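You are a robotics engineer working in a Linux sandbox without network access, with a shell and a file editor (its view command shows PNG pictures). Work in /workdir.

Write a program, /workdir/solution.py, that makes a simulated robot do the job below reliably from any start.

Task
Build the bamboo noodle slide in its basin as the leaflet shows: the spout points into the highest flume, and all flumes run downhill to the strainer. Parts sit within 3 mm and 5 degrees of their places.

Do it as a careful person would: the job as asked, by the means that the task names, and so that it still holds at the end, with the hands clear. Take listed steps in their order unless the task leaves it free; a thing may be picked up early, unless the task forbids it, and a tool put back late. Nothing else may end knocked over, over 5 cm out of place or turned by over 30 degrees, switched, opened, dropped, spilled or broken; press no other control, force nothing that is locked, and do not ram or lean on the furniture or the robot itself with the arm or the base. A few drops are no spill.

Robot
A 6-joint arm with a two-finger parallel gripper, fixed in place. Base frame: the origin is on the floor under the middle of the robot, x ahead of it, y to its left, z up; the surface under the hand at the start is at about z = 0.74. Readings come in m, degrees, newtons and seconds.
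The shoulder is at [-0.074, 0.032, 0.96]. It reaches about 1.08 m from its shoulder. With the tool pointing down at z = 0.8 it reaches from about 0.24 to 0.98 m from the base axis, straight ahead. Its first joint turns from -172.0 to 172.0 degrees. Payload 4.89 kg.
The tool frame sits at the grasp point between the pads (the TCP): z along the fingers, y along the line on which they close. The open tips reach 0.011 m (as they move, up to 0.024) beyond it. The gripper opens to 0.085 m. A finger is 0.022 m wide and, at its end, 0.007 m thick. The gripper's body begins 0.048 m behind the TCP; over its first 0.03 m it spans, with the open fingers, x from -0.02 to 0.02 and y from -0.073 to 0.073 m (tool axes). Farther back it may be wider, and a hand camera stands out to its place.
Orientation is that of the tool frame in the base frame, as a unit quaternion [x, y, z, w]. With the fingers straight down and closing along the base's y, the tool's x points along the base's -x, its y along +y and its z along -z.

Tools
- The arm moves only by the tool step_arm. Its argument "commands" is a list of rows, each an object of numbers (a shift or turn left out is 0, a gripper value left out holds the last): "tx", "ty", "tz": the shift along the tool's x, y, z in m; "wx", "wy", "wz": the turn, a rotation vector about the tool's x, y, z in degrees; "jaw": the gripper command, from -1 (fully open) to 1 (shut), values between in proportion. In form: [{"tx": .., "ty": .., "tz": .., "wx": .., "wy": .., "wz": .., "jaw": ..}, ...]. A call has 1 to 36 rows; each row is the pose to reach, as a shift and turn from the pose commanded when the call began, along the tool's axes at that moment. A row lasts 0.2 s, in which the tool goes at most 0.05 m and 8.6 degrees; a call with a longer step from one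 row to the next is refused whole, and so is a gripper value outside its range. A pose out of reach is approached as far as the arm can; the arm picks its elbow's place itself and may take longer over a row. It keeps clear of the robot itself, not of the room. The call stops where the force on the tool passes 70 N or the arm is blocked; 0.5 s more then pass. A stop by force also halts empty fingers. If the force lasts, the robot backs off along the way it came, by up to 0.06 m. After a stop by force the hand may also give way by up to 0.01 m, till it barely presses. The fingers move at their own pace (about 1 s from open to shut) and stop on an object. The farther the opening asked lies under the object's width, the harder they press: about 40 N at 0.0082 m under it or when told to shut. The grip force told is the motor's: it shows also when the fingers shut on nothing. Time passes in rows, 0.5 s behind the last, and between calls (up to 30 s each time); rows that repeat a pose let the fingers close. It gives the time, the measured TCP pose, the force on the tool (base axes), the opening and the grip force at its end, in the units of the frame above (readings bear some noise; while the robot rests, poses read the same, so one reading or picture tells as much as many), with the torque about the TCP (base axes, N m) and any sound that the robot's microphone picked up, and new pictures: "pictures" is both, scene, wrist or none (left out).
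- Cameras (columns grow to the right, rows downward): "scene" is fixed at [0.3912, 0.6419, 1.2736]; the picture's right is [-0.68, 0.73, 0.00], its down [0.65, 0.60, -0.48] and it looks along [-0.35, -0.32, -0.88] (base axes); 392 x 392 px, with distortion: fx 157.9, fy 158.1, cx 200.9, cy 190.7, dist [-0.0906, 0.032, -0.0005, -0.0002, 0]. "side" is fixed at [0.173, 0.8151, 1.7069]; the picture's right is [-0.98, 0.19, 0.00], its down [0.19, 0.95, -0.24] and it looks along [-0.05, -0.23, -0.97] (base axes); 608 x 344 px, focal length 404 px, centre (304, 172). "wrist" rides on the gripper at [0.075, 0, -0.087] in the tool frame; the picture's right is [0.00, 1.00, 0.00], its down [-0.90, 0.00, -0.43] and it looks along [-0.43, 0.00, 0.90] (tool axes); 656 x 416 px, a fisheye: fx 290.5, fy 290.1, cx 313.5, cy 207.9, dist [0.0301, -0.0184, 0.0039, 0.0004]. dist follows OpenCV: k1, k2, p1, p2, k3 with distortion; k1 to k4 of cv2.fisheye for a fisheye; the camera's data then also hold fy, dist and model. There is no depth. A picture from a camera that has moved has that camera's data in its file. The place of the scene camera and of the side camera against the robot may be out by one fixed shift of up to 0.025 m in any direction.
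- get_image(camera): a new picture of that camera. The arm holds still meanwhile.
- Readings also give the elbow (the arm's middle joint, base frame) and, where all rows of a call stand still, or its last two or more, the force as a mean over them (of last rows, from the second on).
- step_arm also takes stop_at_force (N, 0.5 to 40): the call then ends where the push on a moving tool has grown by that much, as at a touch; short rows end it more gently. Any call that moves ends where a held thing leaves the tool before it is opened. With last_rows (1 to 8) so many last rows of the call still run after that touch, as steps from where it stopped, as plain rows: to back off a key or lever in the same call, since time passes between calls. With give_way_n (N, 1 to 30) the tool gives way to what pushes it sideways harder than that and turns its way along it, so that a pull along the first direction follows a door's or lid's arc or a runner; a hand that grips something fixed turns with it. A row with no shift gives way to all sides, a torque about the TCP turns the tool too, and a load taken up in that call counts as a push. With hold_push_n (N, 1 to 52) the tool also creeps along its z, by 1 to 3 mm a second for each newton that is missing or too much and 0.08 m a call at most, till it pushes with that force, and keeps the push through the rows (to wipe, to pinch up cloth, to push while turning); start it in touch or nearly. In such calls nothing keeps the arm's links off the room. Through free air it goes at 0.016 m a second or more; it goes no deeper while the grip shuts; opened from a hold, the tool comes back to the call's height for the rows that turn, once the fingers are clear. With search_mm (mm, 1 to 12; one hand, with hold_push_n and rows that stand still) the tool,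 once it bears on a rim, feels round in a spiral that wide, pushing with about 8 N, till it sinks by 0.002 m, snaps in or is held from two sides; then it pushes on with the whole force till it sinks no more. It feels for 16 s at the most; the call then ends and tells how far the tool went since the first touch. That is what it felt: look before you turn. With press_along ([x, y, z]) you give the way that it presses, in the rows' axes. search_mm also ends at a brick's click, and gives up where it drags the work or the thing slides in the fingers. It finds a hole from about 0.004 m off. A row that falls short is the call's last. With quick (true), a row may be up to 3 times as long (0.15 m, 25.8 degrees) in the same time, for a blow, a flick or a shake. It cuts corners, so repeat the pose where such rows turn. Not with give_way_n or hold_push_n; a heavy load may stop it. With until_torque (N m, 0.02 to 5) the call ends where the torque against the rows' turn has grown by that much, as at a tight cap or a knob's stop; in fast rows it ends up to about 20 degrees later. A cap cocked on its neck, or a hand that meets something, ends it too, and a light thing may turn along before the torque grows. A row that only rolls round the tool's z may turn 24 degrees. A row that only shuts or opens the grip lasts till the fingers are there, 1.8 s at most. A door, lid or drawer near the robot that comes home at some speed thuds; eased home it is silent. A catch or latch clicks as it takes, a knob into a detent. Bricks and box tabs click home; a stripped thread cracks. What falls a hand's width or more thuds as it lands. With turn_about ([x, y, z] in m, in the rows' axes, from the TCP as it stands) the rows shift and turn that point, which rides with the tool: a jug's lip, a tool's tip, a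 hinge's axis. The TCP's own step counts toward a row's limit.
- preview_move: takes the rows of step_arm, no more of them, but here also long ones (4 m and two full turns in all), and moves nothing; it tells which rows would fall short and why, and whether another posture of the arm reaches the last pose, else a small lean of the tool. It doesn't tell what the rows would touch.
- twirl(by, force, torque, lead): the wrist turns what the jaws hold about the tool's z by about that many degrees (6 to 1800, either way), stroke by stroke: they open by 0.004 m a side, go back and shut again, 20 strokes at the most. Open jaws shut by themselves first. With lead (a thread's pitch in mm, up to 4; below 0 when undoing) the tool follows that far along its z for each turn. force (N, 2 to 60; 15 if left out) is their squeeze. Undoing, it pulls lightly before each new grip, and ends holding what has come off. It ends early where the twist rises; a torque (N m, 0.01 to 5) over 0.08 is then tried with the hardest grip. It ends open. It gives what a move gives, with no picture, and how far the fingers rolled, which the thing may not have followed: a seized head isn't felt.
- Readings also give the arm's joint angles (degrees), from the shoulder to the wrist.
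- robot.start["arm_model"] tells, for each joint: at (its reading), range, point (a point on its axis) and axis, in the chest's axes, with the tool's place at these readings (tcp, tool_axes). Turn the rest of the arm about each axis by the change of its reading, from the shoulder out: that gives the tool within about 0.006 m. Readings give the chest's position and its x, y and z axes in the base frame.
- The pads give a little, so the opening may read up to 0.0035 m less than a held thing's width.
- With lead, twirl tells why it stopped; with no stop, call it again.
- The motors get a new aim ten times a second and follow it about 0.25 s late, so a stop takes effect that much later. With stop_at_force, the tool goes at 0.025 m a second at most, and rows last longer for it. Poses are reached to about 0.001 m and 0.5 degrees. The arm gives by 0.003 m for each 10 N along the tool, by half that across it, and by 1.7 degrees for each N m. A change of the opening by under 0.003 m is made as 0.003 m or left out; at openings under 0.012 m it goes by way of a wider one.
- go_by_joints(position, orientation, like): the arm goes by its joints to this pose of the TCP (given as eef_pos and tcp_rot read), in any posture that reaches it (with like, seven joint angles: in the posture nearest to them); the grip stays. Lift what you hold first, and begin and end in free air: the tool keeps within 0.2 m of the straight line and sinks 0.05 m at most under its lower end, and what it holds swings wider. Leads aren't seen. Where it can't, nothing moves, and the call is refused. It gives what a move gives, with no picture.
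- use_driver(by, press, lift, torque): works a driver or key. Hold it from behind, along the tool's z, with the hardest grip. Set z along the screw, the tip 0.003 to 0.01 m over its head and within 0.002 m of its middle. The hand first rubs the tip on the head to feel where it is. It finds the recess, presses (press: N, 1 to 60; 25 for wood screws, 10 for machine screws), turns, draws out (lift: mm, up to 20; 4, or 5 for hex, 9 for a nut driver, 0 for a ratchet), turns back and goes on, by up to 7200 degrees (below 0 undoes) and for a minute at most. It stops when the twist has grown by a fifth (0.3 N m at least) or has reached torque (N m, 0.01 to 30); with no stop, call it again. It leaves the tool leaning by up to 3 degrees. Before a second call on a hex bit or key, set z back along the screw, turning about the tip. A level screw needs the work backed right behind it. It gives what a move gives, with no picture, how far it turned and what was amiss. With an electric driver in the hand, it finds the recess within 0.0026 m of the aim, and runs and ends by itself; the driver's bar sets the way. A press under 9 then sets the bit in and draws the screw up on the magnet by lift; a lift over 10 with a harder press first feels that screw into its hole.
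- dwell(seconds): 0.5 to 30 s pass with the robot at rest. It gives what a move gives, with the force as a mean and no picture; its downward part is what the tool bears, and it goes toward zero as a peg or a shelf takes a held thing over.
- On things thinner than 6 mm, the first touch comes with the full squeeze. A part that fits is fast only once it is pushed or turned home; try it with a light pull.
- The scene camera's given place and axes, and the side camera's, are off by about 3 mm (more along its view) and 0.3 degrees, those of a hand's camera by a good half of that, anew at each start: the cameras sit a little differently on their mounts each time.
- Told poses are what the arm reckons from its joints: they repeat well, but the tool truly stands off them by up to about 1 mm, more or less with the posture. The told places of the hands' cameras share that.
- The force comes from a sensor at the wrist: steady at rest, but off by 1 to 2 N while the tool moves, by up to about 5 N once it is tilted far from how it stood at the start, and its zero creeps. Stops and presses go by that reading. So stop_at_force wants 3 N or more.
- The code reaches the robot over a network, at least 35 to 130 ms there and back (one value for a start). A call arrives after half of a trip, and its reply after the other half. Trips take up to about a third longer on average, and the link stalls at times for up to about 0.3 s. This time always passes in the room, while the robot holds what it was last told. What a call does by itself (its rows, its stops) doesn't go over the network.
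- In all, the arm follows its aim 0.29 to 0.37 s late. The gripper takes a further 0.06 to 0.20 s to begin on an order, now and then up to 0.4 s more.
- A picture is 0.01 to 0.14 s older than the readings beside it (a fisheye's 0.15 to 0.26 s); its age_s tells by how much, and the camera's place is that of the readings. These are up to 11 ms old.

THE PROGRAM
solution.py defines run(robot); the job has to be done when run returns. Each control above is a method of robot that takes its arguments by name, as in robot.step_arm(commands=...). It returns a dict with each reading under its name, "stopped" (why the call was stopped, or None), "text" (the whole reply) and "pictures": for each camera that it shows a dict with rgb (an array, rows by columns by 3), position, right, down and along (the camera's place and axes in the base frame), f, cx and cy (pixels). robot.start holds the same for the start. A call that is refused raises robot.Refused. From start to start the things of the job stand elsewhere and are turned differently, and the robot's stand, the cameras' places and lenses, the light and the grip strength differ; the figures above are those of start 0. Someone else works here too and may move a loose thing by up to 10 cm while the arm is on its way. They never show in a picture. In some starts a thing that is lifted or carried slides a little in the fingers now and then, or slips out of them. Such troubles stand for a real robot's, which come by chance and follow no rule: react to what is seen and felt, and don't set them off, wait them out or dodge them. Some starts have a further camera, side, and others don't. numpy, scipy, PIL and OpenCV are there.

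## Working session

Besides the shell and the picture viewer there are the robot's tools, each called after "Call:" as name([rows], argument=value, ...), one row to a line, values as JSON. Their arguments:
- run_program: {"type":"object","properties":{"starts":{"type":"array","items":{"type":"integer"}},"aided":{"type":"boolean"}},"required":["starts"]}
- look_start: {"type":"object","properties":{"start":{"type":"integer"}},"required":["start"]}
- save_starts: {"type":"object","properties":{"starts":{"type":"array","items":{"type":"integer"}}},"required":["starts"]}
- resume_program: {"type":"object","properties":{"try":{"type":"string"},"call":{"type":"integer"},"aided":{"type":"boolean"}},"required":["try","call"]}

Start 0 reads:
time_s: 0.0
eef_pos: [0.0643, 0.5961, 0.9987]
tcp_rot: [0.0, 1.0, 0.0, 0.0]
ft_force: [0.0, 0.0, 0.0]
ft_torque: [0.0, 0.0, 0.0]
gripper_width: 0.0851
grip_force: 0.0
joint angles: [76.6, 15.1, 0.0, 94.2, 109.3, 90.0, 76.6]
elbow: [0.079, 0.1089, 1.3698]
chest position: [0.0001, -0.0, 0.96]
chest axes: [[1.0, 0.0, 0.0], [0.0, 1.0, 0.0], [0.0, 0.0, 1.0]]
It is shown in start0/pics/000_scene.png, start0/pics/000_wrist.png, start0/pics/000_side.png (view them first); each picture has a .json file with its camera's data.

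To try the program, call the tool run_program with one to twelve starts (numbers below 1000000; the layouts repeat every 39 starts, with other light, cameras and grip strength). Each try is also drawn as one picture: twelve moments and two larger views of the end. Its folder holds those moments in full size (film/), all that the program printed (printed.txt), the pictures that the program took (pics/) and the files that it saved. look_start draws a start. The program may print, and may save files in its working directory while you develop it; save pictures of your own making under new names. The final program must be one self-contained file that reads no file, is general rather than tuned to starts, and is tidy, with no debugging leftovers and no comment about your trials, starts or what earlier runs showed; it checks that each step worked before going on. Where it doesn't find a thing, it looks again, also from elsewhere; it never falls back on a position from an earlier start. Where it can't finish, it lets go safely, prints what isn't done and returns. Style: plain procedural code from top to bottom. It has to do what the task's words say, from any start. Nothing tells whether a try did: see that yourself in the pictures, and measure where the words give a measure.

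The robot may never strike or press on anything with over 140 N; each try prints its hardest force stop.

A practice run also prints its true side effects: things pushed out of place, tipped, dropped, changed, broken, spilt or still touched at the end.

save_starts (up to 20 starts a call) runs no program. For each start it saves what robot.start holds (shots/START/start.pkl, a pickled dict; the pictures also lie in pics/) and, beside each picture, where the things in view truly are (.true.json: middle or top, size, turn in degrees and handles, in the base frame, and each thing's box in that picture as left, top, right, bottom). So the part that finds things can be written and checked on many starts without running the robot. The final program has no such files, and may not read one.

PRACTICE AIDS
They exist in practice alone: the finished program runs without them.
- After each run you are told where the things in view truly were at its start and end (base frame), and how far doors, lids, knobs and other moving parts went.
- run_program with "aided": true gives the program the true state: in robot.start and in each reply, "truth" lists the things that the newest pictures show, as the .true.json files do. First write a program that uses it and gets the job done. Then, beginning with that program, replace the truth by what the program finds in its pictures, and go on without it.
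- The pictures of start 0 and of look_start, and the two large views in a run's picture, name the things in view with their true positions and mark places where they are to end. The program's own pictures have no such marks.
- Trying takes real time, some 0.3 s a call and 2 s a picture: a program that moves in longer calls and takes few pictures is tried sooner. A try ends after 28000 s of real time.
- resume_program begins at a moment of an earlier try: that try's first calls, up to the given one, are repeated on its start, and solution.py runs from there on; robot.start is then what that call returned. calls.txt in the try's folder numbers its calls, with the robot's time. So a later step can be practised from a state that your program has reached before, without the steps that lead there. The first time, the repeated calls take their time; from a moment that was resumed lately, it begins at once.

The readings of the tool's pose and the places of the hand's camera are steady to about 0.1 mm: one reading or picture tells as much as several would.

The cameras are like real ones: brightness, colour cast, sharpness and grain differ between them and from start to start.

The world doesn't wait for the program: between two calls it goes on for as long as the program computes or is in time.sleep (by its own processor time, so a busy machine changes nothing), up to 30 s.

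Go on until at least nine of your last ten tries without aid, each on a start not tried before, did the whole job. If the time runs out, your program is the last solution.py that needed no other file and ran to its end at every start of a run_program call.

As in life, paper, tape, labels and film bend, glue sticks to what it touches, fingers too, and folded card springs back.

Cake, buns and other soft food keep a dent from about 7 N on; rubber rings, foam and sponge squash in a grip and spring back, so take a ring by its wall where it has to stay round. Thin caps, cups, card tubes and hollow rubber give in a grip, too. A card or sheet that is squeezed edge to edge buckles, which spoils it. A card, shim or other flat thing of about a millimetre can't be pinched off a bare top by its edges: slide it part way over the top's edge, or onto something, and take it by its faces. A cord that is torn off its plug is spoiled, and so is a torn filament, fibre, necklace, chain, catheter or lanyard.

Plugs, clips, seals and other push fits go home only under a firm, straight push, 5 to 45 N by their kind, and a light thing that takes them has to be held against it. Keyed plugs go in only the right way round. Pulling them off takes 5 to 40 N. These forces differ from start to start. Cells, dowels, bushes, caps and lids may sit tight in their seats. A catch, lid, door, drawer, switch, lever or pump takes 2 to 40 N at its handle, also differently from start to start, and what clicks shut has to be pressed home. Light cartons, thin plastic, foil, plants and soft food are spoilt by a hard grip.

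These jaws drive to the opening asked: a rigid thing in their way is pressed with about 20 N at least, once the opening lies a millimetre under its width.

```bash
cd /workdir; ls -laR . | head -50; cat start0/pics/*.json; nproc; free -g; python3 -c "import numpy, scipy, cv2, PIL; print(numpy.__version__, scipy.__version__, cv2.__version__, PIL.__version__)"; python3 --version; pip list 2>/dev/null
```

```text
.:
total 16
drwxr-xr-x  4 agent agent 4096 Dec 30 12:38 .
drwxr-xr-x 22 root  root  4096 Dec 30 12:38 ..
drwxr-xr-x  2 agent agent 4096 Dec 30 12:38 pics
drwxr-xr-x  3 agent agent 4096 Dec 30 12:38 start0

./pics:
total 8
drwxr-xr-x 2 agent agent 4096 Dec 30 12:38 .
drwxr-xr-x 4 agent agent 4096 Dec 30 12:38 ..

./start0:
total 12
drwxr-xr-x 3 agent agent 4096 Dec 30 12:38 .
drwxr-xr-x 4 agent agent 4096 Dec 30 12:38 ..
drwxr-xr-x 2 agent agent 4096 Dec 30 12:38 pics

./start0/pics:
total 952
drwxr-xr-x 2 agent agent   4096 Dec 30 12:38 .
drwxr-xr-x 3 agent agent   4096 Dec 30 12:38 ..
-rw-r--r-- 1 agent agent    276 Jan  1  1970 000_scene.json
-rw-r--r-- 1 agent agent 273151 Jan  1  1970 000_scene.png
-rw-r--r-- 1 agent agent    194 Jan  1  1970 000_side.json
-rw-r--r-- 1 agent agent 323301 Jan  1  1970 000_side.png
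-rw-r--r-- 1 agent agent    271 Jan  1  1970 000_wrist.json
-rw-r--r-- 1 agent agent 355644 Jan  1  1970 000_wrist.png
{"position": [0.3912, 0.6419, 1.2736], "right": [-0.6792, 0.734, 0.0], "down": [0.6459, 0.5976, -0.4751], "along": [-0.3488, -0.3227, -0.8799], "f": 157.9, "cx": 200.9, "cy": 190.7, "fy": 158.1, "dist": [-0.0906, 0.032, -0.0005, -0.0002, 0], "model": "radial", "age_s": 0.029}{"position": [0.173, 0.8151, 1.7069], "right": [-0.981, 0.194, 0.0], "down": [0.1885, 0.9532, -0.2365], "along": [-0.0459, -0.232, -0.9716], "f": 403.8, "cx": 304.0, "cy": 172.0, "age_s": 0.016}{"position": [-0.0117, 0.5954, 1.0853], "right": [-0.0008, 1.0, -0.001], "down": [0.903, 0.0012, 0.4297], "along": [0.4297, -0.0006, -0.903], "f": 290.5, "cx": 313.5, "cy": 207.9, "fy": 290.1, "dist": [0.0301, -0.0184, 0.0039, 0.0004], "model": "fisheye", "age_s": 0.225}2
               total        used        free      shared  buff/cache   available
Mem:               3           0           3           0           0           3
Swap:              0           0           0
2.3.5 1.16.1 4.12.0 12.3.0
Python 3.13.15
```

View /workdir/start0/pics/000_scene.png

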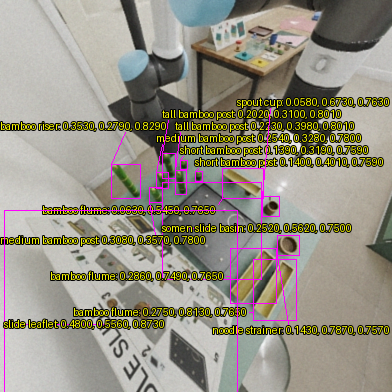

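View /workdir/start0/pics/000_wrist.png

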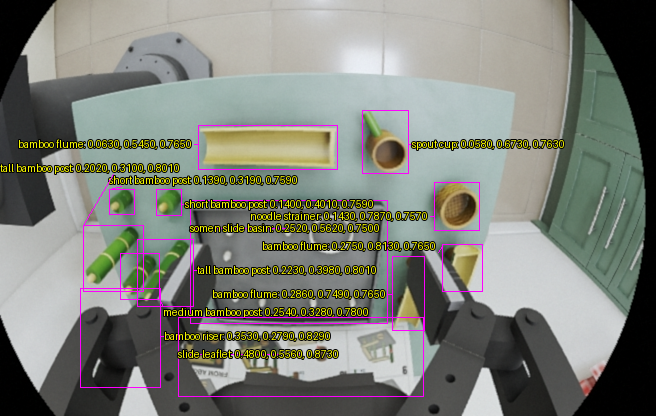

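View /workdir/start0/pics/000_side.png

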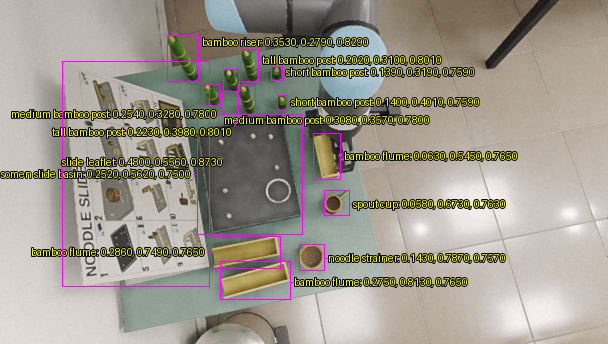

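Call:
save_starts(starts=[0,1,2,3,4,5,6,7,8,9,10,11,12,13,14,15,16,17,18,19])

```text
shots/0: start.pkl, pics/000_scene.true.json, pics/000_wrist.true.json, pics/000_side.true.json
shots/1: start.pkl, pics/000_scene.true.json, pics/000_wrist.true.json, pics/000_side.true.json
shots/2: start.pkl, pics/000_scene.true.json, pics/000_wrist.true.json, pics/000_side.true.json
shots/3: start.pkl, pics/000_scene.true.json, pics/000_wrist.true.json, pics/000_side.true.json
shots/4: start.pkl, pics/000_scene.true.json, pics/000_wrist.true.json, pics/000_side.true.json
shots/5: start.pkl, pics/000_scene.true.json, pics/000_wrist.true.json, pics/000_side.true.json
shots/6: start.pkl, pics/000_scene.true.json, pics/000_wrist.true.json, pics/000_side.true.json
shots/7: start.pkl, pics/000_scene.true.json, pics/000_wrist.true.json, pics/000_side.true.json
shots/8: start.pkl, pics/000_scene.true.json, pics/000_wrist.true.json, pics/000_side.true.json
shots/9: start.pkl, pics/000_scene.true.json, pics/000_wrist.true.json, pics/000_side.true.json
shots/10: start.pkl, pics/000_scene.true.json, pics/000_wrist.true.json, pics/000_side.true.json
shots/11: start.pkl, pics/000_scene.true.json, pics/000_wrist.true.json, pics/000_side.true.json
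shots/12: start.pkl, pics/000_scene.true.json, pics/000_wrist.true.json, pics/000_side.true.json
shots/13: start.pkl, pics/000_scene.true.json, pics/000_wrist.true.json, pics/000_side.true.json
shots/14: start.pkl, pics/000_scene.true.json, pics/000_wrist.true.json, pics/000_side.true.json
shots/15: start.pkl, pics/000_scene.true.json, pics/000_wrist.true.json, pics/000_side.true.json
shots/16: start.pkl, pics/000_scene.true.json, pics/000_wrist.true.json, pics/000_side.true.json
shots/17: start.pkl, pics/000_scene.true.json, pics/000_wrist.true.json, pics/000_side.true.json
shots/18: start.pkl, pics/000_scene.true.json, pics/000_wrist.true.json, pics/000_side.true.json
shots/19: start.pkl, pics/000_scene.true.json, pics/000_wrist.true.json, pics/000_side.true.json
```

Call:
look_start(start=1)

```text
time_s: 0.0
eef_pos: [0.0682, 0.596, 1.0734]
tcp_rot: [0.0, 1.0, 0.0, 0.0]
ft_force: [0.0, 0.0, 0.0]
ft_torque: [0.0, 0.0, 0.0]
gripper_width: 0.0851
grip_force: 0.1
joint angles: [76.2, 12.6, 0.0, 86.0, 98.7, 90.0, 76.2]
elbow: [0.075, 0.092, 1.375]
chest position: [0.0001, -0.0, 0.9602]
chest axes: [[1.0, 0.0, 0.0], [0.0, 1.0, 0.0], [0.0, 0.0, 1.0]]
pictures: runs/002_start1/pics/000_scene.png, runs/002_start1/pics/000_wrist.png, runs/002_start1/pics/000_side.png
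```

```bash
cd /workdir; ls -R shots/0 runs; cat shots/0/pics/000_side.true.json | python3 -m json.tool | tr -d '\n ' | sed 's/},/},\n/g'; python3 -c "
import pickle
s=pickle.load(open('shots/0/start.pkl','rb'))
for k,v in s.items():
    if k=='pictures':
        for c,p in v.items(): print(c,{a:(b.shape if a=='rgb' else b) for a,b in p.items()})
    else: print(k,v)
"
```

```text
runs:
002_start1

runs/002_start1:
pics

runs/002_start1/pics:
000_scene.json
000_scene.png
000_side.json
000_side.png
000_wrist.json
000_wrist.png

shots/0:
pics
start.pkl

shots/0/pics:
000_scene.json
000_scene.png
000_scene.true.json
000_side.json
000_side.png
000_side.true.json
000_wrist.json
000_wrist.png
000_wrist.true.json
{"time_s":0.0,"things":[{"name":"somenslidebasin","centre":[0.252,0.562,0.75],"size":[0.258,0.214,0.021],"yaw":-90.0,"tilt":0,"foot_top_z":[0.74,0.761],"box":[197,114,302,234]},
{"name":"shortbamboopost","centre":[0.14,0.401,0.759],"size":[0.026,0.026,0.039],"yaw":100.0,"tilt":0,"foot_top_z":[0.74,0.779],"box":[277,95,287,110]},
{"name":"shortbamboopost","centre":[0.139,0.319,0.759],"size":[0.026,0.026,0.039],"yaw":142.0,"tilt":0,"foot_top_z":[0.74,0.779],"box":[271,66,282,80]},
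{"name":"bambooflume","centre":[0.063,0.545,0.765],"size":[0.15,0.042,0.05],"yaw":-91.0,"tilt":0,"foot_top_z":[0.74,0.79],"box":[313,133,340,179]},
{"name":"mediumbamboopost","centre":[0.254,0.328,0.78],"size":[0.026,0.026,0.081],"yaw":179.0,"tilt":0,"foot_top_z":[0.74,0.821],"box":[223,69,239,91]},
{"name":"mediumbamboopost","centre":[0.308,0.357,0.78],"size":[0.026,0.026,0.081],"yaw":116.0,"tilt":0,"foot_top_z":[0.74,0.821],"box":[203,84,220,105]},
{"name":"bambooflume","centre":[0.286,0.749,0.765],"size":[0.15,0.042,0.05],"yaw":-1.0,"tilt":0,"foot_top_z":[0.74,0.79],"box":[211,236,280,268]},
{"name":"tallbamboopost","centre":[0.223,0.398,0.801],"size":[0.026,0.026,0.123],"yaw":-73.0,"tilt":0,"foot_top_z":[0.74,0.863],"box":[238,85,255,114]},
{"name":"tallbamboopost","centre":[0.202,0.31,0.801],"size":[0.026,0.026,0.123],"yaw":-63.0,"tilt":0,"foot_top_z":[0.74,0.863],"box":[241,49,258,81]},
{"name":"bambooflume","centre":[0.275,0.813,0.765],"size":[0.15,0.042,0.05],"yaw":4.0,"tilt":0,"foot_top_z":[0.74,0.79],"box":[220,261,290,299]},
{"name":"bambooriser","centre":[0.353,0.279,0.829],"size":[0.026,0.026,0.179],"yaw":-66.0,"tilt":0,"foot_top_z":[0.74,0.919],"box":[167,35,198,81]},
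{"name":"spoutcup","centre":[0.058,0.673,0.763],"size":[0.069,0.04,0.046],"yaw":-150.0,"tilt":0,"foot_top_z":[0.74,0.786],"box":[324,190,349,215]},
{"name":"noodlestrainer","centre":[0.143,0.787,0.757],"size":[0.056,0.056,0.034],"yaw":-26.0,"tilt":0,"foot_top_z":[0.74,0.774],"box":[299,244,324,270]},
{"name":"slideleaflet","centre":[0.48,0.556,0.873],"size":[0.42,0.193,0.265],"yaw":-88.0,"tilt":0,"foot_top_z":[0.74,1.005],"box":[62,61,209,286]}]}stopped None
text time_s: 0.0
eef_pos: [0.0643, 0.5961, 0.9987]
tcp_rot: [0.0, 1.0, 0.0, 0.0]
ft_force: [0.0, 0.0, 0.0]
ft_torque: [0.0, 0.0, 0.0]
gripper_width: 0.0851
grip_force: 0.0
joint angles: [76.6, 15.1, 0.0, 94.2, 109.3, 90.0, 76.6]
elbow: [0.079, 0.1089, 1.3698]
chest position: [0.0001, -0.0, 0.96]
chest axes: [[1.0, 0.0, 0.0], [0.0, 1.0, 0.0], [0.0, 0.0, 1.0]]
time_s 0.0
eef_pos [0.0643, 0.5961, 0.9987]
tcp_rot [0.0, 1.0, 0.0, 0.0]
ft_force [0.0, 0.0, 0.0]
ft_torque [0.0, 0.0, 0.0]
gripper_width 0.0851
grip_force 0.0
joint angles [76.6, 15.1, 0.0, 94.2, 109.3, 90.0, 76.6]
elbow [0.079, 0.1089, 1.3698]
chest position [0.0001, -0.0, 0.96]
chest axes [[1.0, 0.0, 0.0], [0.0, 1.0, 0.0], [0.0, 0.0, 1.0]]
scene {'position': array([0.3912, 0.6419, 1.2736]), 'right': array([-0.6792,  0.734 ,  0.    ]), 'down': array([ 0.6459,  0.5976, -0.4751]), 'along': array([-0.3488, -0.3227, -0.8799]), 'f': 157.9, 'cx': 200.9, 'cy': 190.7, 'fy': 158.1, 'dist': array([-0.0906,  0.032 , -0.0005, -0.0002,  0.    ]), 'model': 'radial', 'age_s': 0.029, 'rgb': (392, 392, 3)}
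wrist {'position': array([-0.0117,  0.5954,  1.0853]), 'right': array([-8.e-04,  1.e+00, -1.e-03]), 'down': array([0.903 , 0.0012, 0.4297]), 'along': array([ 4.297e-01, -6.000e-04, -9.030e-01]), 'f': 290.5, 'cx': 313.5, 'cy': 207.9, 'fy': 290.1, 'dist': array([ 0.0301, -0.0184,  0.0039,  0.0004]), 'model': 'fisheye', 'age_s': 0.225, 'rgb': (416, 656, 3)}
side {'position': array([0.173 , 0.8151, 1.7069]), 'right': array([-0.981,  0.194,  0.   ]), 'down': array([ 0.1885,  0.9532, -0.2365]), 'along': array([-0.0459, -0.232 , -0.9716]), 'f': 403.8, 'cx': 304.0, 'cy': 172.0, 'age_s': 0.016, 'rgb': (344, 608, 3)}
arm_model {'at': [76.6, 15.11, 0.0, 94.17, 109.27, 90.03, 76.57], 'range': [[-170.0, 170.0], [-95.0, 112.0], [0.0, 0.0], [2.0, 164.0], [-66.0, 273.0], [-170.0, 170.0], [-175.0, 175.0]], 'point': [[0.06, 0.0, 0.0], [-0.0742, 0.032, 0.0], [-0.0742, 0.032, 0.0], [0.0789, 0.1094, 0.4103], [0.1646, 0.4693, 0.2809], [0.0411, 0.4988, 0.2809], [0.0643, 0.596, 0.1809]], 'axis': [[0.0, 0.0, 1.0], [-0.9728, 0.2317, 0.0], [0.0, 0.0, 0.0], [-0.9728, 0.2317, 0.0], [0.9728, -0.2317, 0.0], [-0.2317, -0.9728, 0.0001], [0.0005, -0.0003, -1.0]], 'slides': [False, False, False, False, False, False, False], 'tcp': [0.0643, 0.596, 0.0389], 'tool_axes': [[-1.0, -0.0006, -0.0005], [-0.0006, 1.0, -0.0003], [0.0005, -0.0003, -1.0]]}
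```

Call:
save_starts(starts=[20,21,22,23,24,25,26,27,28,29,30,31,32,33,34,35,36,37,38])

```text
shots/20: start.pkl, pics/000_scene.true.json, pics/000_wrist.true.json, pics/000_side.true.json
shots/21: start.pkl, pics/000_scene.true.json, pics/000_wrist.true.json, pics/000_side.true.json
shots/22: start.pkl, pics/000_scene.true.json, pics/000_wrist.true.json, pics/000_side.true.json
shots/23: start.pkl, pics/000_scene.true.json, pics/000_wrist.true.json, pics/000_side.true.json
shots/24: start.pkl, pics/000_scene.true.json, pics/000_wrist.true.json, pics/000_side.true.json
shots/25: start.pkl, pics/000_scene.true.json, pics/000_wrist.true.json, pics/000_side.true.json
shots/26: start.pkl, pics/000_scene.true.json, pics/000_wrist.true.json, pics/000_side.true.json
shots/27: start.pkl, pics/000_scene.true.json, pics/000_wrist.true.json, pics/000_side.true.json
shots/28: start.pkl, pics/000_scene.true.json, pics/000_wrist.true.json, pics/000_side.true.json
shots/29: start.pkl, pics/000_scene.true.json, pics/000_wrist.true.json, pics/000_side.true.json
shots/30: start.pkl, pics/000_scene.true.json, pics/000_wrist.true.json, pics/000_side.true.json
shots/31: start.pkl, pics/000_scene.true.json, pics/000_wrist.true.json, pics/000_side.true.json
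shots/32: start.pkl, pics/000_scene.true.json, pics/000_wrist.true.json, pics/000_side.true.json
shots/33: start.pkl, pics/000_scene.true.json, pics/000_wrist.true.json, pics/000_side.true.json
shots/34: start.pkl, pics/000_scene.true.json, pics/000_wrist.true.json, pics/000_side.true.json
shots/35: start.pkl, pics/000_scene.true.json, pics/000_wrist.true.json, pics/000_side.true.json
shots/36: start.pkl, pics/000_scene.true.json, pics/000_wrist.true.json, pics/000_side.true.json
shots/37: start.pkl, pics/000_scene.true.json, pics/000_wrist.true.json, pics/000_side.true.json
shots/38: start.pkl, pics/000_scene.true.json, pics/000_wrist.true.json, pics/000_side.true.json
```

```bash
cd /workdir; ls shots | wc -l; cat > tab.py <<'E'
import pickle,json,glob,numpy as np
for s in range(39):
    st=pickle.load(open(f'shots/{s}/start.pkl','rb'))
    T={}
    for f in sorted(glob.glob(f'shots/{s}/pics/*.true.json')):
        for t in json.load(open(f))['things']:
            T[(t['name'],tuple(t['centre']))]=t
    b=[t for t in T.values() if 'basin' in t['name']][0]
    l=[t for t in T.values() if 'leaflet' in t['name']]
    print(s,len(T),list(st['pictures']),st['eef_pos'],st['tcp_rot'],st['chest position'],'basin',b['centre'],b['size'],b['yaw'],'leaf',[(x['centre'],x['yaw'],x['size']) for x in l])
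E
python3 tab.py
```

```text
39
0 14 ['scene', 'wrist', 'side'] [0.0643, 0.5961, 0.9987] [0.0, 1.0, 0.0, 0.0] [0.0001, -0.0, 0.96] basin [0.252, 0.562, 0.75] [0.258, 0.214, 0.021] -90.0 leaf [([0.48, 0.556, 0.873], -88.0, [0.42, 0.193, 0.265])]
1 14 ['scene', 'wrist', 'side'] [0.0682, 0.596, 1.0734] [0.0, 1.0, 0.0, 0.0] [0.0001, -0.0, 0.9602] basin [0.164, 0.618, 0.75] [0.258, 0.214, 0.021] -88.0 leaf [([0.428, 0.593, 0.873], -93.0, [0.42, 0.193, 0.265])]
2 13 ['scene', 'wrist', 'side'] [0.1597, 0.4787, 1.0675] [0.0, 1.0, 0.0, 0.0] [0.0001, -0.0001, 0.9598] basin [0.495, 0.325, 0.75] [0.258, 0.214, 0.021] -135.0 leaf []
3 14 ['scene', 'wrist', 'side'] [0.5311, 0.3208, 1.0571] [0.0, 1.0, 0.0, 0.0] [0.0001, 0.0002, 0.9602] basin [0.577, 0.392, 0.75] [0.258, 0.214, 0.021] -141.0 leaf [([0.758, 0.222, 0.873], -135.0, [0.42, 0.193, 0.265])]
4 14 ['scene', 'wrist', 'side'] [0.3505, 0.3664, 1.0682] [0.001, 1.0, 0.0, -0.001] [-0.0, 0.0003, 0.9599] basin [0.199, 0.569, 0.75] [0.258, 0.214, 0.021] -87.0 leaf [([0.425, 0.63, 0.873], -90.0, [0.42, 0.193, 0.265])]
5 14 ['scene', 'wrist', 'side'] [0.2223, 0.5355, 1.0229] [0.0, 1.0, 0.0, 0.0] [0.0001, 0.0001, 0.9599] basin [0.185, 0.575, 0.75] [0.258, 0.214, 0.021] 92.0 leaf [([0.422, 0.584, 0.873], -89.0, [0.42, 0.193, 0.265])]
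6 13 ['scene', 'wrist', 'side'] [-0.1555, 0.4607, 1.0352] [0.0, 1.0, -0.002, -0.001] [-0.0, -0.0001, 0.9601] basin [0.246, 0.546, 0.75] [0.258, 0.214, 0.021] -90.0 leaf []
7 14 ['scene', 'wrist', 'side'] [0.1111, 0.6106, 1.0608] [0.0, 1.0, 0.0, 0.0] [-0.0002, 0.0, 0.96] basin [0.192, 0.561, 0.75] [0.258, 0.214, 0.021] -94.0 leaf [([0.422, 0.551, 0.873], -90.0, [0.42, 0.193, 0.265])]
8 13 ['scene', 'wrist', 'side'] [-0.2199, 0.4761, 1.0271] [0.0, 1.0, 0.0, 0.0] [0.0001, -0.0, 0.9599] basin [0.337, 0.579, 0.75] [0.258, 0.214, 0.021] -90.0 leaf []
9 13 ['scene', 'wrist', 'side'] [0.1352, 0.5517, 1.0825] [0.0, 1.0, 0.0, 0.0] [-0.0001, -0.0, 0.9599] basin [0.518, 0.334, 0.75] [0.258, 0.214, 0.021] -135.0 leaf []
10 14 ['scene', 'wrist', 'side'] [0.2769, 0.4012, 0.9978] [0.0, 1.0, 0.0, 0.0] [0.0, 0.0001, 0.9599] basin [0.237, 0.595, 0.75] [0.258, 0.214, 0.021] -92.0 leaf [([0.484, 0.625, 0.873], -90.0, [0.42, 0.193, 0.265])]
11 13 ['scene', 'wrist', 'side'] [0.3442, 0.433, 0.9941] [-0.001, 1.0, 0.0, 0.0] [-0.0001, 0.0002, 0.9599] basin [0.57, 0.361, 0.75] [0.258, 0.214, 0.021] -133.0 leaf []
12 14 ['scene', 'wrist', 'side'] [0.4149, 0.4678, 1.0414] [0.0, 1.0, 0.0, 0.0] [0.0001, 0.0001, 0.9601] basin [0.297, 0.566, 0.75] [0.258, 0.214, 0.021] -92.0 leaf [([0.531, 0.562, 0.873], -89.0, [0.42, 0.193, 0.265])]
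13 13 ['scene', 'wrist', 'side'] [0.0053, 0.4321, 0.9904] [0.0, 1.0, -0.001, -0.001] [-0.0001, -0.0, 0.96] basin [0.194, 0.612, 0.75] [0.258, 0.214, 0.021] 96.0 leaf []
14 13 ['scene', 'wrist', 'side'] [0.2322, 0.4535, 0.9917] [0.0, 1.0, -0.001, 0.0] [-0.0, -0.0001, 0.9602] basin [0.533, 0.351, 0.75] [0.258, 0.214, 0.021] 44.0 leaf []
15 14 ['scene', 'wrist', 'side'] [0.3404, 0.3843, 1.0534] [-0.001, 1.0, 0.0, -0.001] [-0.0, 0.0002, 0.96] basin [0.207, 0.643, 0.75] [0.258, 0.214, 0.021] -91.0 leaf [([0.429, 0.655, 0.873], -90.0, [0.42, 0.193, 0.265])]
16 13 ['scene', 'wrist', 'side'] [-0.0706, 0.5161, 1.0641] [0.0, 1.0, 0.0, 0.001] [0.0, -0.0001, 0.96] basin [0.188, 0.657, 0.75] [0.258, 0.214, 0.021] -100.0 leaf []
17 13 ['scene', 'wrist', 'side'] [0.0245, 0.4984, 1.0386] [-0.001, 1.0, 0.001, 0.001] [-0.0, -0.0, 0.9599] basin [0.247, 0.597, 0.75] [0.258, 0.214, 0.021] -94.0 leaf []
18 13 ['scene', 'wrist', 'side'] [-0.101, 0.5383, 0.9804] [0.0, 1.0, 0.0, 0.0] [-0.0, -0.0001, 0.9601] basin [0.298, 0.538, 0.75] [0.258, 0.214, 0.021] -84.0 leaf []
19 14 ['scene', 'wrist', 'side'] [0.1193, 0.5574, 1.077] [-0.001, 1.0, 0.0, 0.0] [-0.0001, -0.0, 0.9601] basin [0.193, 0.56, 0.75] [0.258, 0.214, 0.021] -91.0 leaf [([0.424, 0.568, 0.873], -92.0, [0.42, 0.193, 0.265])]
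20 14 ['scene', 'wrist', 'side'] [0.2606, 0.58, 1.0379] [0.001, 1.0, -0.001, 0.0] [0.0001, -0.0001, 0.96] basin [0.23, 0.603, 0.75] [0.258, 0.214, 0.021] -90.0 leaf [([0.469, 0.616, 0.873], -88.0, [0.42, 0.193, 0.265])]
21 13 ['scene', 'wrist', 'side'] [-0.2193, 0.5644, 0.9863] [0.0, 1.0, 0.0, 0.001] [0.0002, -0.0, 0.9601] basin [0.238, 0.532, 0.75] [0.258, 0.214, 0.021] -86.0 leaf []
22 13 ['scene', 'wrist', 'side'] [-0.0505, 0.4837, 0.9761] [0.001, 1.0, -0.001, -0.001] [0.0001, 0.0002, 0.9599] basin [0.238, 0.533, 0.75] [0.258, 0.214, 0.021] -81.0 leaf []
23 13 ['scene', 'wrist', 'side'] [0.3444, 0.2761, 1.0247] [-0.002, 1.0, 0.0, 0.0] [0.0001, -0.0003, 0.9599] basin [0.226, 0.611, 0.75] [0.258, 0.214, 0.021] -90.0 leaf []
24 13 ['scene', 'wrist', 'side'] [-0.0643, 0.4694, 1.0108] [0.0, 1.0, 0.0, 0.001] [-0.0001, -0.0001, 0.96] basin [0.285, 0.55, 0.75] [0.258, 0.214, 0.021] -90.0 leaf []
25 14 ['scene', 'wrist', 'side'] [0.152, 0.546, 1.0414] [0.0, 1.0, 0.0, 0.0] [-0.0001, 0.0001, 0.96] basin [0.202, 0.62, 0.75] [0.258, 0.214, 0.021] -91.0 leaf [([0.437, 0.621, 0.873], -89.0, [0.42, 0.193, 0.265])]
26 14 ['scene', 'wrist', 'side'] [0.5562, 0.1411, 1.0138] [0.0, 1.0, 0.0, 0.0] [0.0001, 0.0001, 0.96] basin [0.483, 0.299, 0.75] [0.258, 0.214, 0.021] -135.0 leaf [([0.65, 0.123, 0.873], -134.0, [0.42, 0.193, 0.265])]
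27 13 ['scene', 'wrist', 'side'] [-0.089, 0.4434, 1.0396] [0.0, 1.0, 0.0, 0.0] [0.0001, -0.0001, 0.96] basin [0.182, 0.652, 0.75] [0.258, 0.214, 0.021] -91.0 leaf []
28 14 ['scene', 'wrist', 'side'] [0.4163, 0.4549, 1.0219] [0.0, 1.0, 0.0, 0.0] [-0.0, 0.0, 0.9599] basin [0.334, 0.561, 0.75] [0.258, 0.214, 0.021] -90.0 leaf [([0.584, 0.552, 0.873], -91.0, [0.42, 0.193, 0.265])]
29 13 ['scene', 'wrist', 'side'] [0.1697, 0.4197, 1.0265] [0.0, 1.0, 0.0, 0.0] [-0.0002, -0.0002, 0.9601] basin [0.484, 0.319, 0.75] [0.258, 0.214, 0.021] -139.0 leaf []
30 14 ['scene', 'wrist', 'side'] [0.5471, 0.3422, 0.9815] [0.0, 1.0, 0.0, -0.001] [-0.0, -0.0, 0.9601] basin [0.289, 0.557, 0.75] [0.258, 0.214, 0.021] -87.0 leaf [([0.536, 0.529, 0.873], -90.0, [0.42, 0.193, 0.265])]
31 13 ['scene', 'wrist', 'side'] [0.3699, 0.419, 1.0219] [0.0, 1.0, 0.0, 0.0] [0.0001, 0.0, 0.9601] basin [0.489, 0.286, 0.75] [0.258, 0.214, 0.021] -133.0 leaf []
32 13 ['scene', 'wrist', 'side'] [-0.1698, 0.5019, 1.0298] [-0.001, 1.0, -0.002, -0.001] [-0.0001, -0.0, 0.9599] basin [0.28, 0.553, 0.75] [0.258, 0.214, 0.021] -90.0 leaf []
33 14 ['scene', 'wrist', 'side'] [0.3496, 0.4916, 0.9954] [0.0, 1.0, 0.0, -0.001] [-0.0001, 0.0001, 0.9601] basin [0.196, 0.634, 0.75] [0.258, 0.214, 0.021] -94.0 leaf [([0.429, 0.655, 0.873], -90.0, [0.42, 0.193, 0.265])]
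34 13 ['scene', 'wrist', 'side'] [-0.182, 0.5223, 1.0778] [0.0, 1.0, 0.001, 0.0] [-0.0002, 0.0, 0.96] basin [0.274, 0.618, 0.75] [0.258, 0.214, 0.021] -89.0 leaf []
35 13 ['scene', 'wrist', 'side'] [-0.0203, 0.628, 1.0535] [-0.001, 1.0, 0.001, 0.001] [0.0001, -0.0, 0.9601] basin [0.229, 0.604, 0.75] [0.258, 0.214, 0.021] -88.0 leaf []
36 13 ['scene', 'wrist', 'side'] [-0.0621, 0.5116, 1.0087] [0.0, 1.0, 0.0, 0.0] [0.0001, 0.0, 0.9601] basin [0.227, 0.562, 0.75] [0.258, 0.214, 0.021] -86.0 leaf []
37 14 ['scene', 'wrist', 'side'] [0.5045, 0.3519, 1.0739] [0.0, 1.0, 0.0, -0.001] [-0.0001, -0.0, 0.96] basin [0.247, 0.562, 0.75] [0.258, 0.214, 0.021] -92.0 leaf [([0.485, 0.579, 0.873], -90.0, [0.42, 0.193, 0.265])]
38 14 ['scene', 'wrist', 'side'] [0.4093, 0.4959, 1.0618] [0.001, 1.0, 0.001, -0.001] [-0.0002, 0.0001, 0.96] basin [0.273, 0.566, 0.75] [0.258, 0.214, 0.021] -94.0 leaf [([0.536, 0.602, 0.873], -90.0, [0.42, 0.193, 0.265])]
```

```bash
cd /workdir; mkdir -p v; cat > mont.py <<'E'
import pickle,numpy as np,sys
from PIL import Image,ImageDraw
cam=sys.argv[1]; ss=[int(a) for a in sys.argv[3:]]
ims=[]
for s in ss:
    st=pickle.load(open(f'shots/{s}/start.pkl','rb'))
    im=Image.fromarray(st['pictures'][cam]['rgb']); ImageDraw.Draw(im).text((3,3),str(s),fill=(255,0,0)); ims.append(im)
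W=max(i.width for i in ims);H=max(i.height for i in ims)
n=3
M=Image.new('RGB',(W*n,H*((len(ims)+n-1)//n)))
for k,i in enumerate(ims): M.paste(i,((k%n)*W,(k//n)*H))
M.save(sys.argv[2])
E
python3 mont.py side v/a.png 0 1 2 3 4 5 6 7 8 9 10 11; python3 mont.py scene v/b.png 0 1 2 3 4 5 6 7 8
```

```text
(no output)
```

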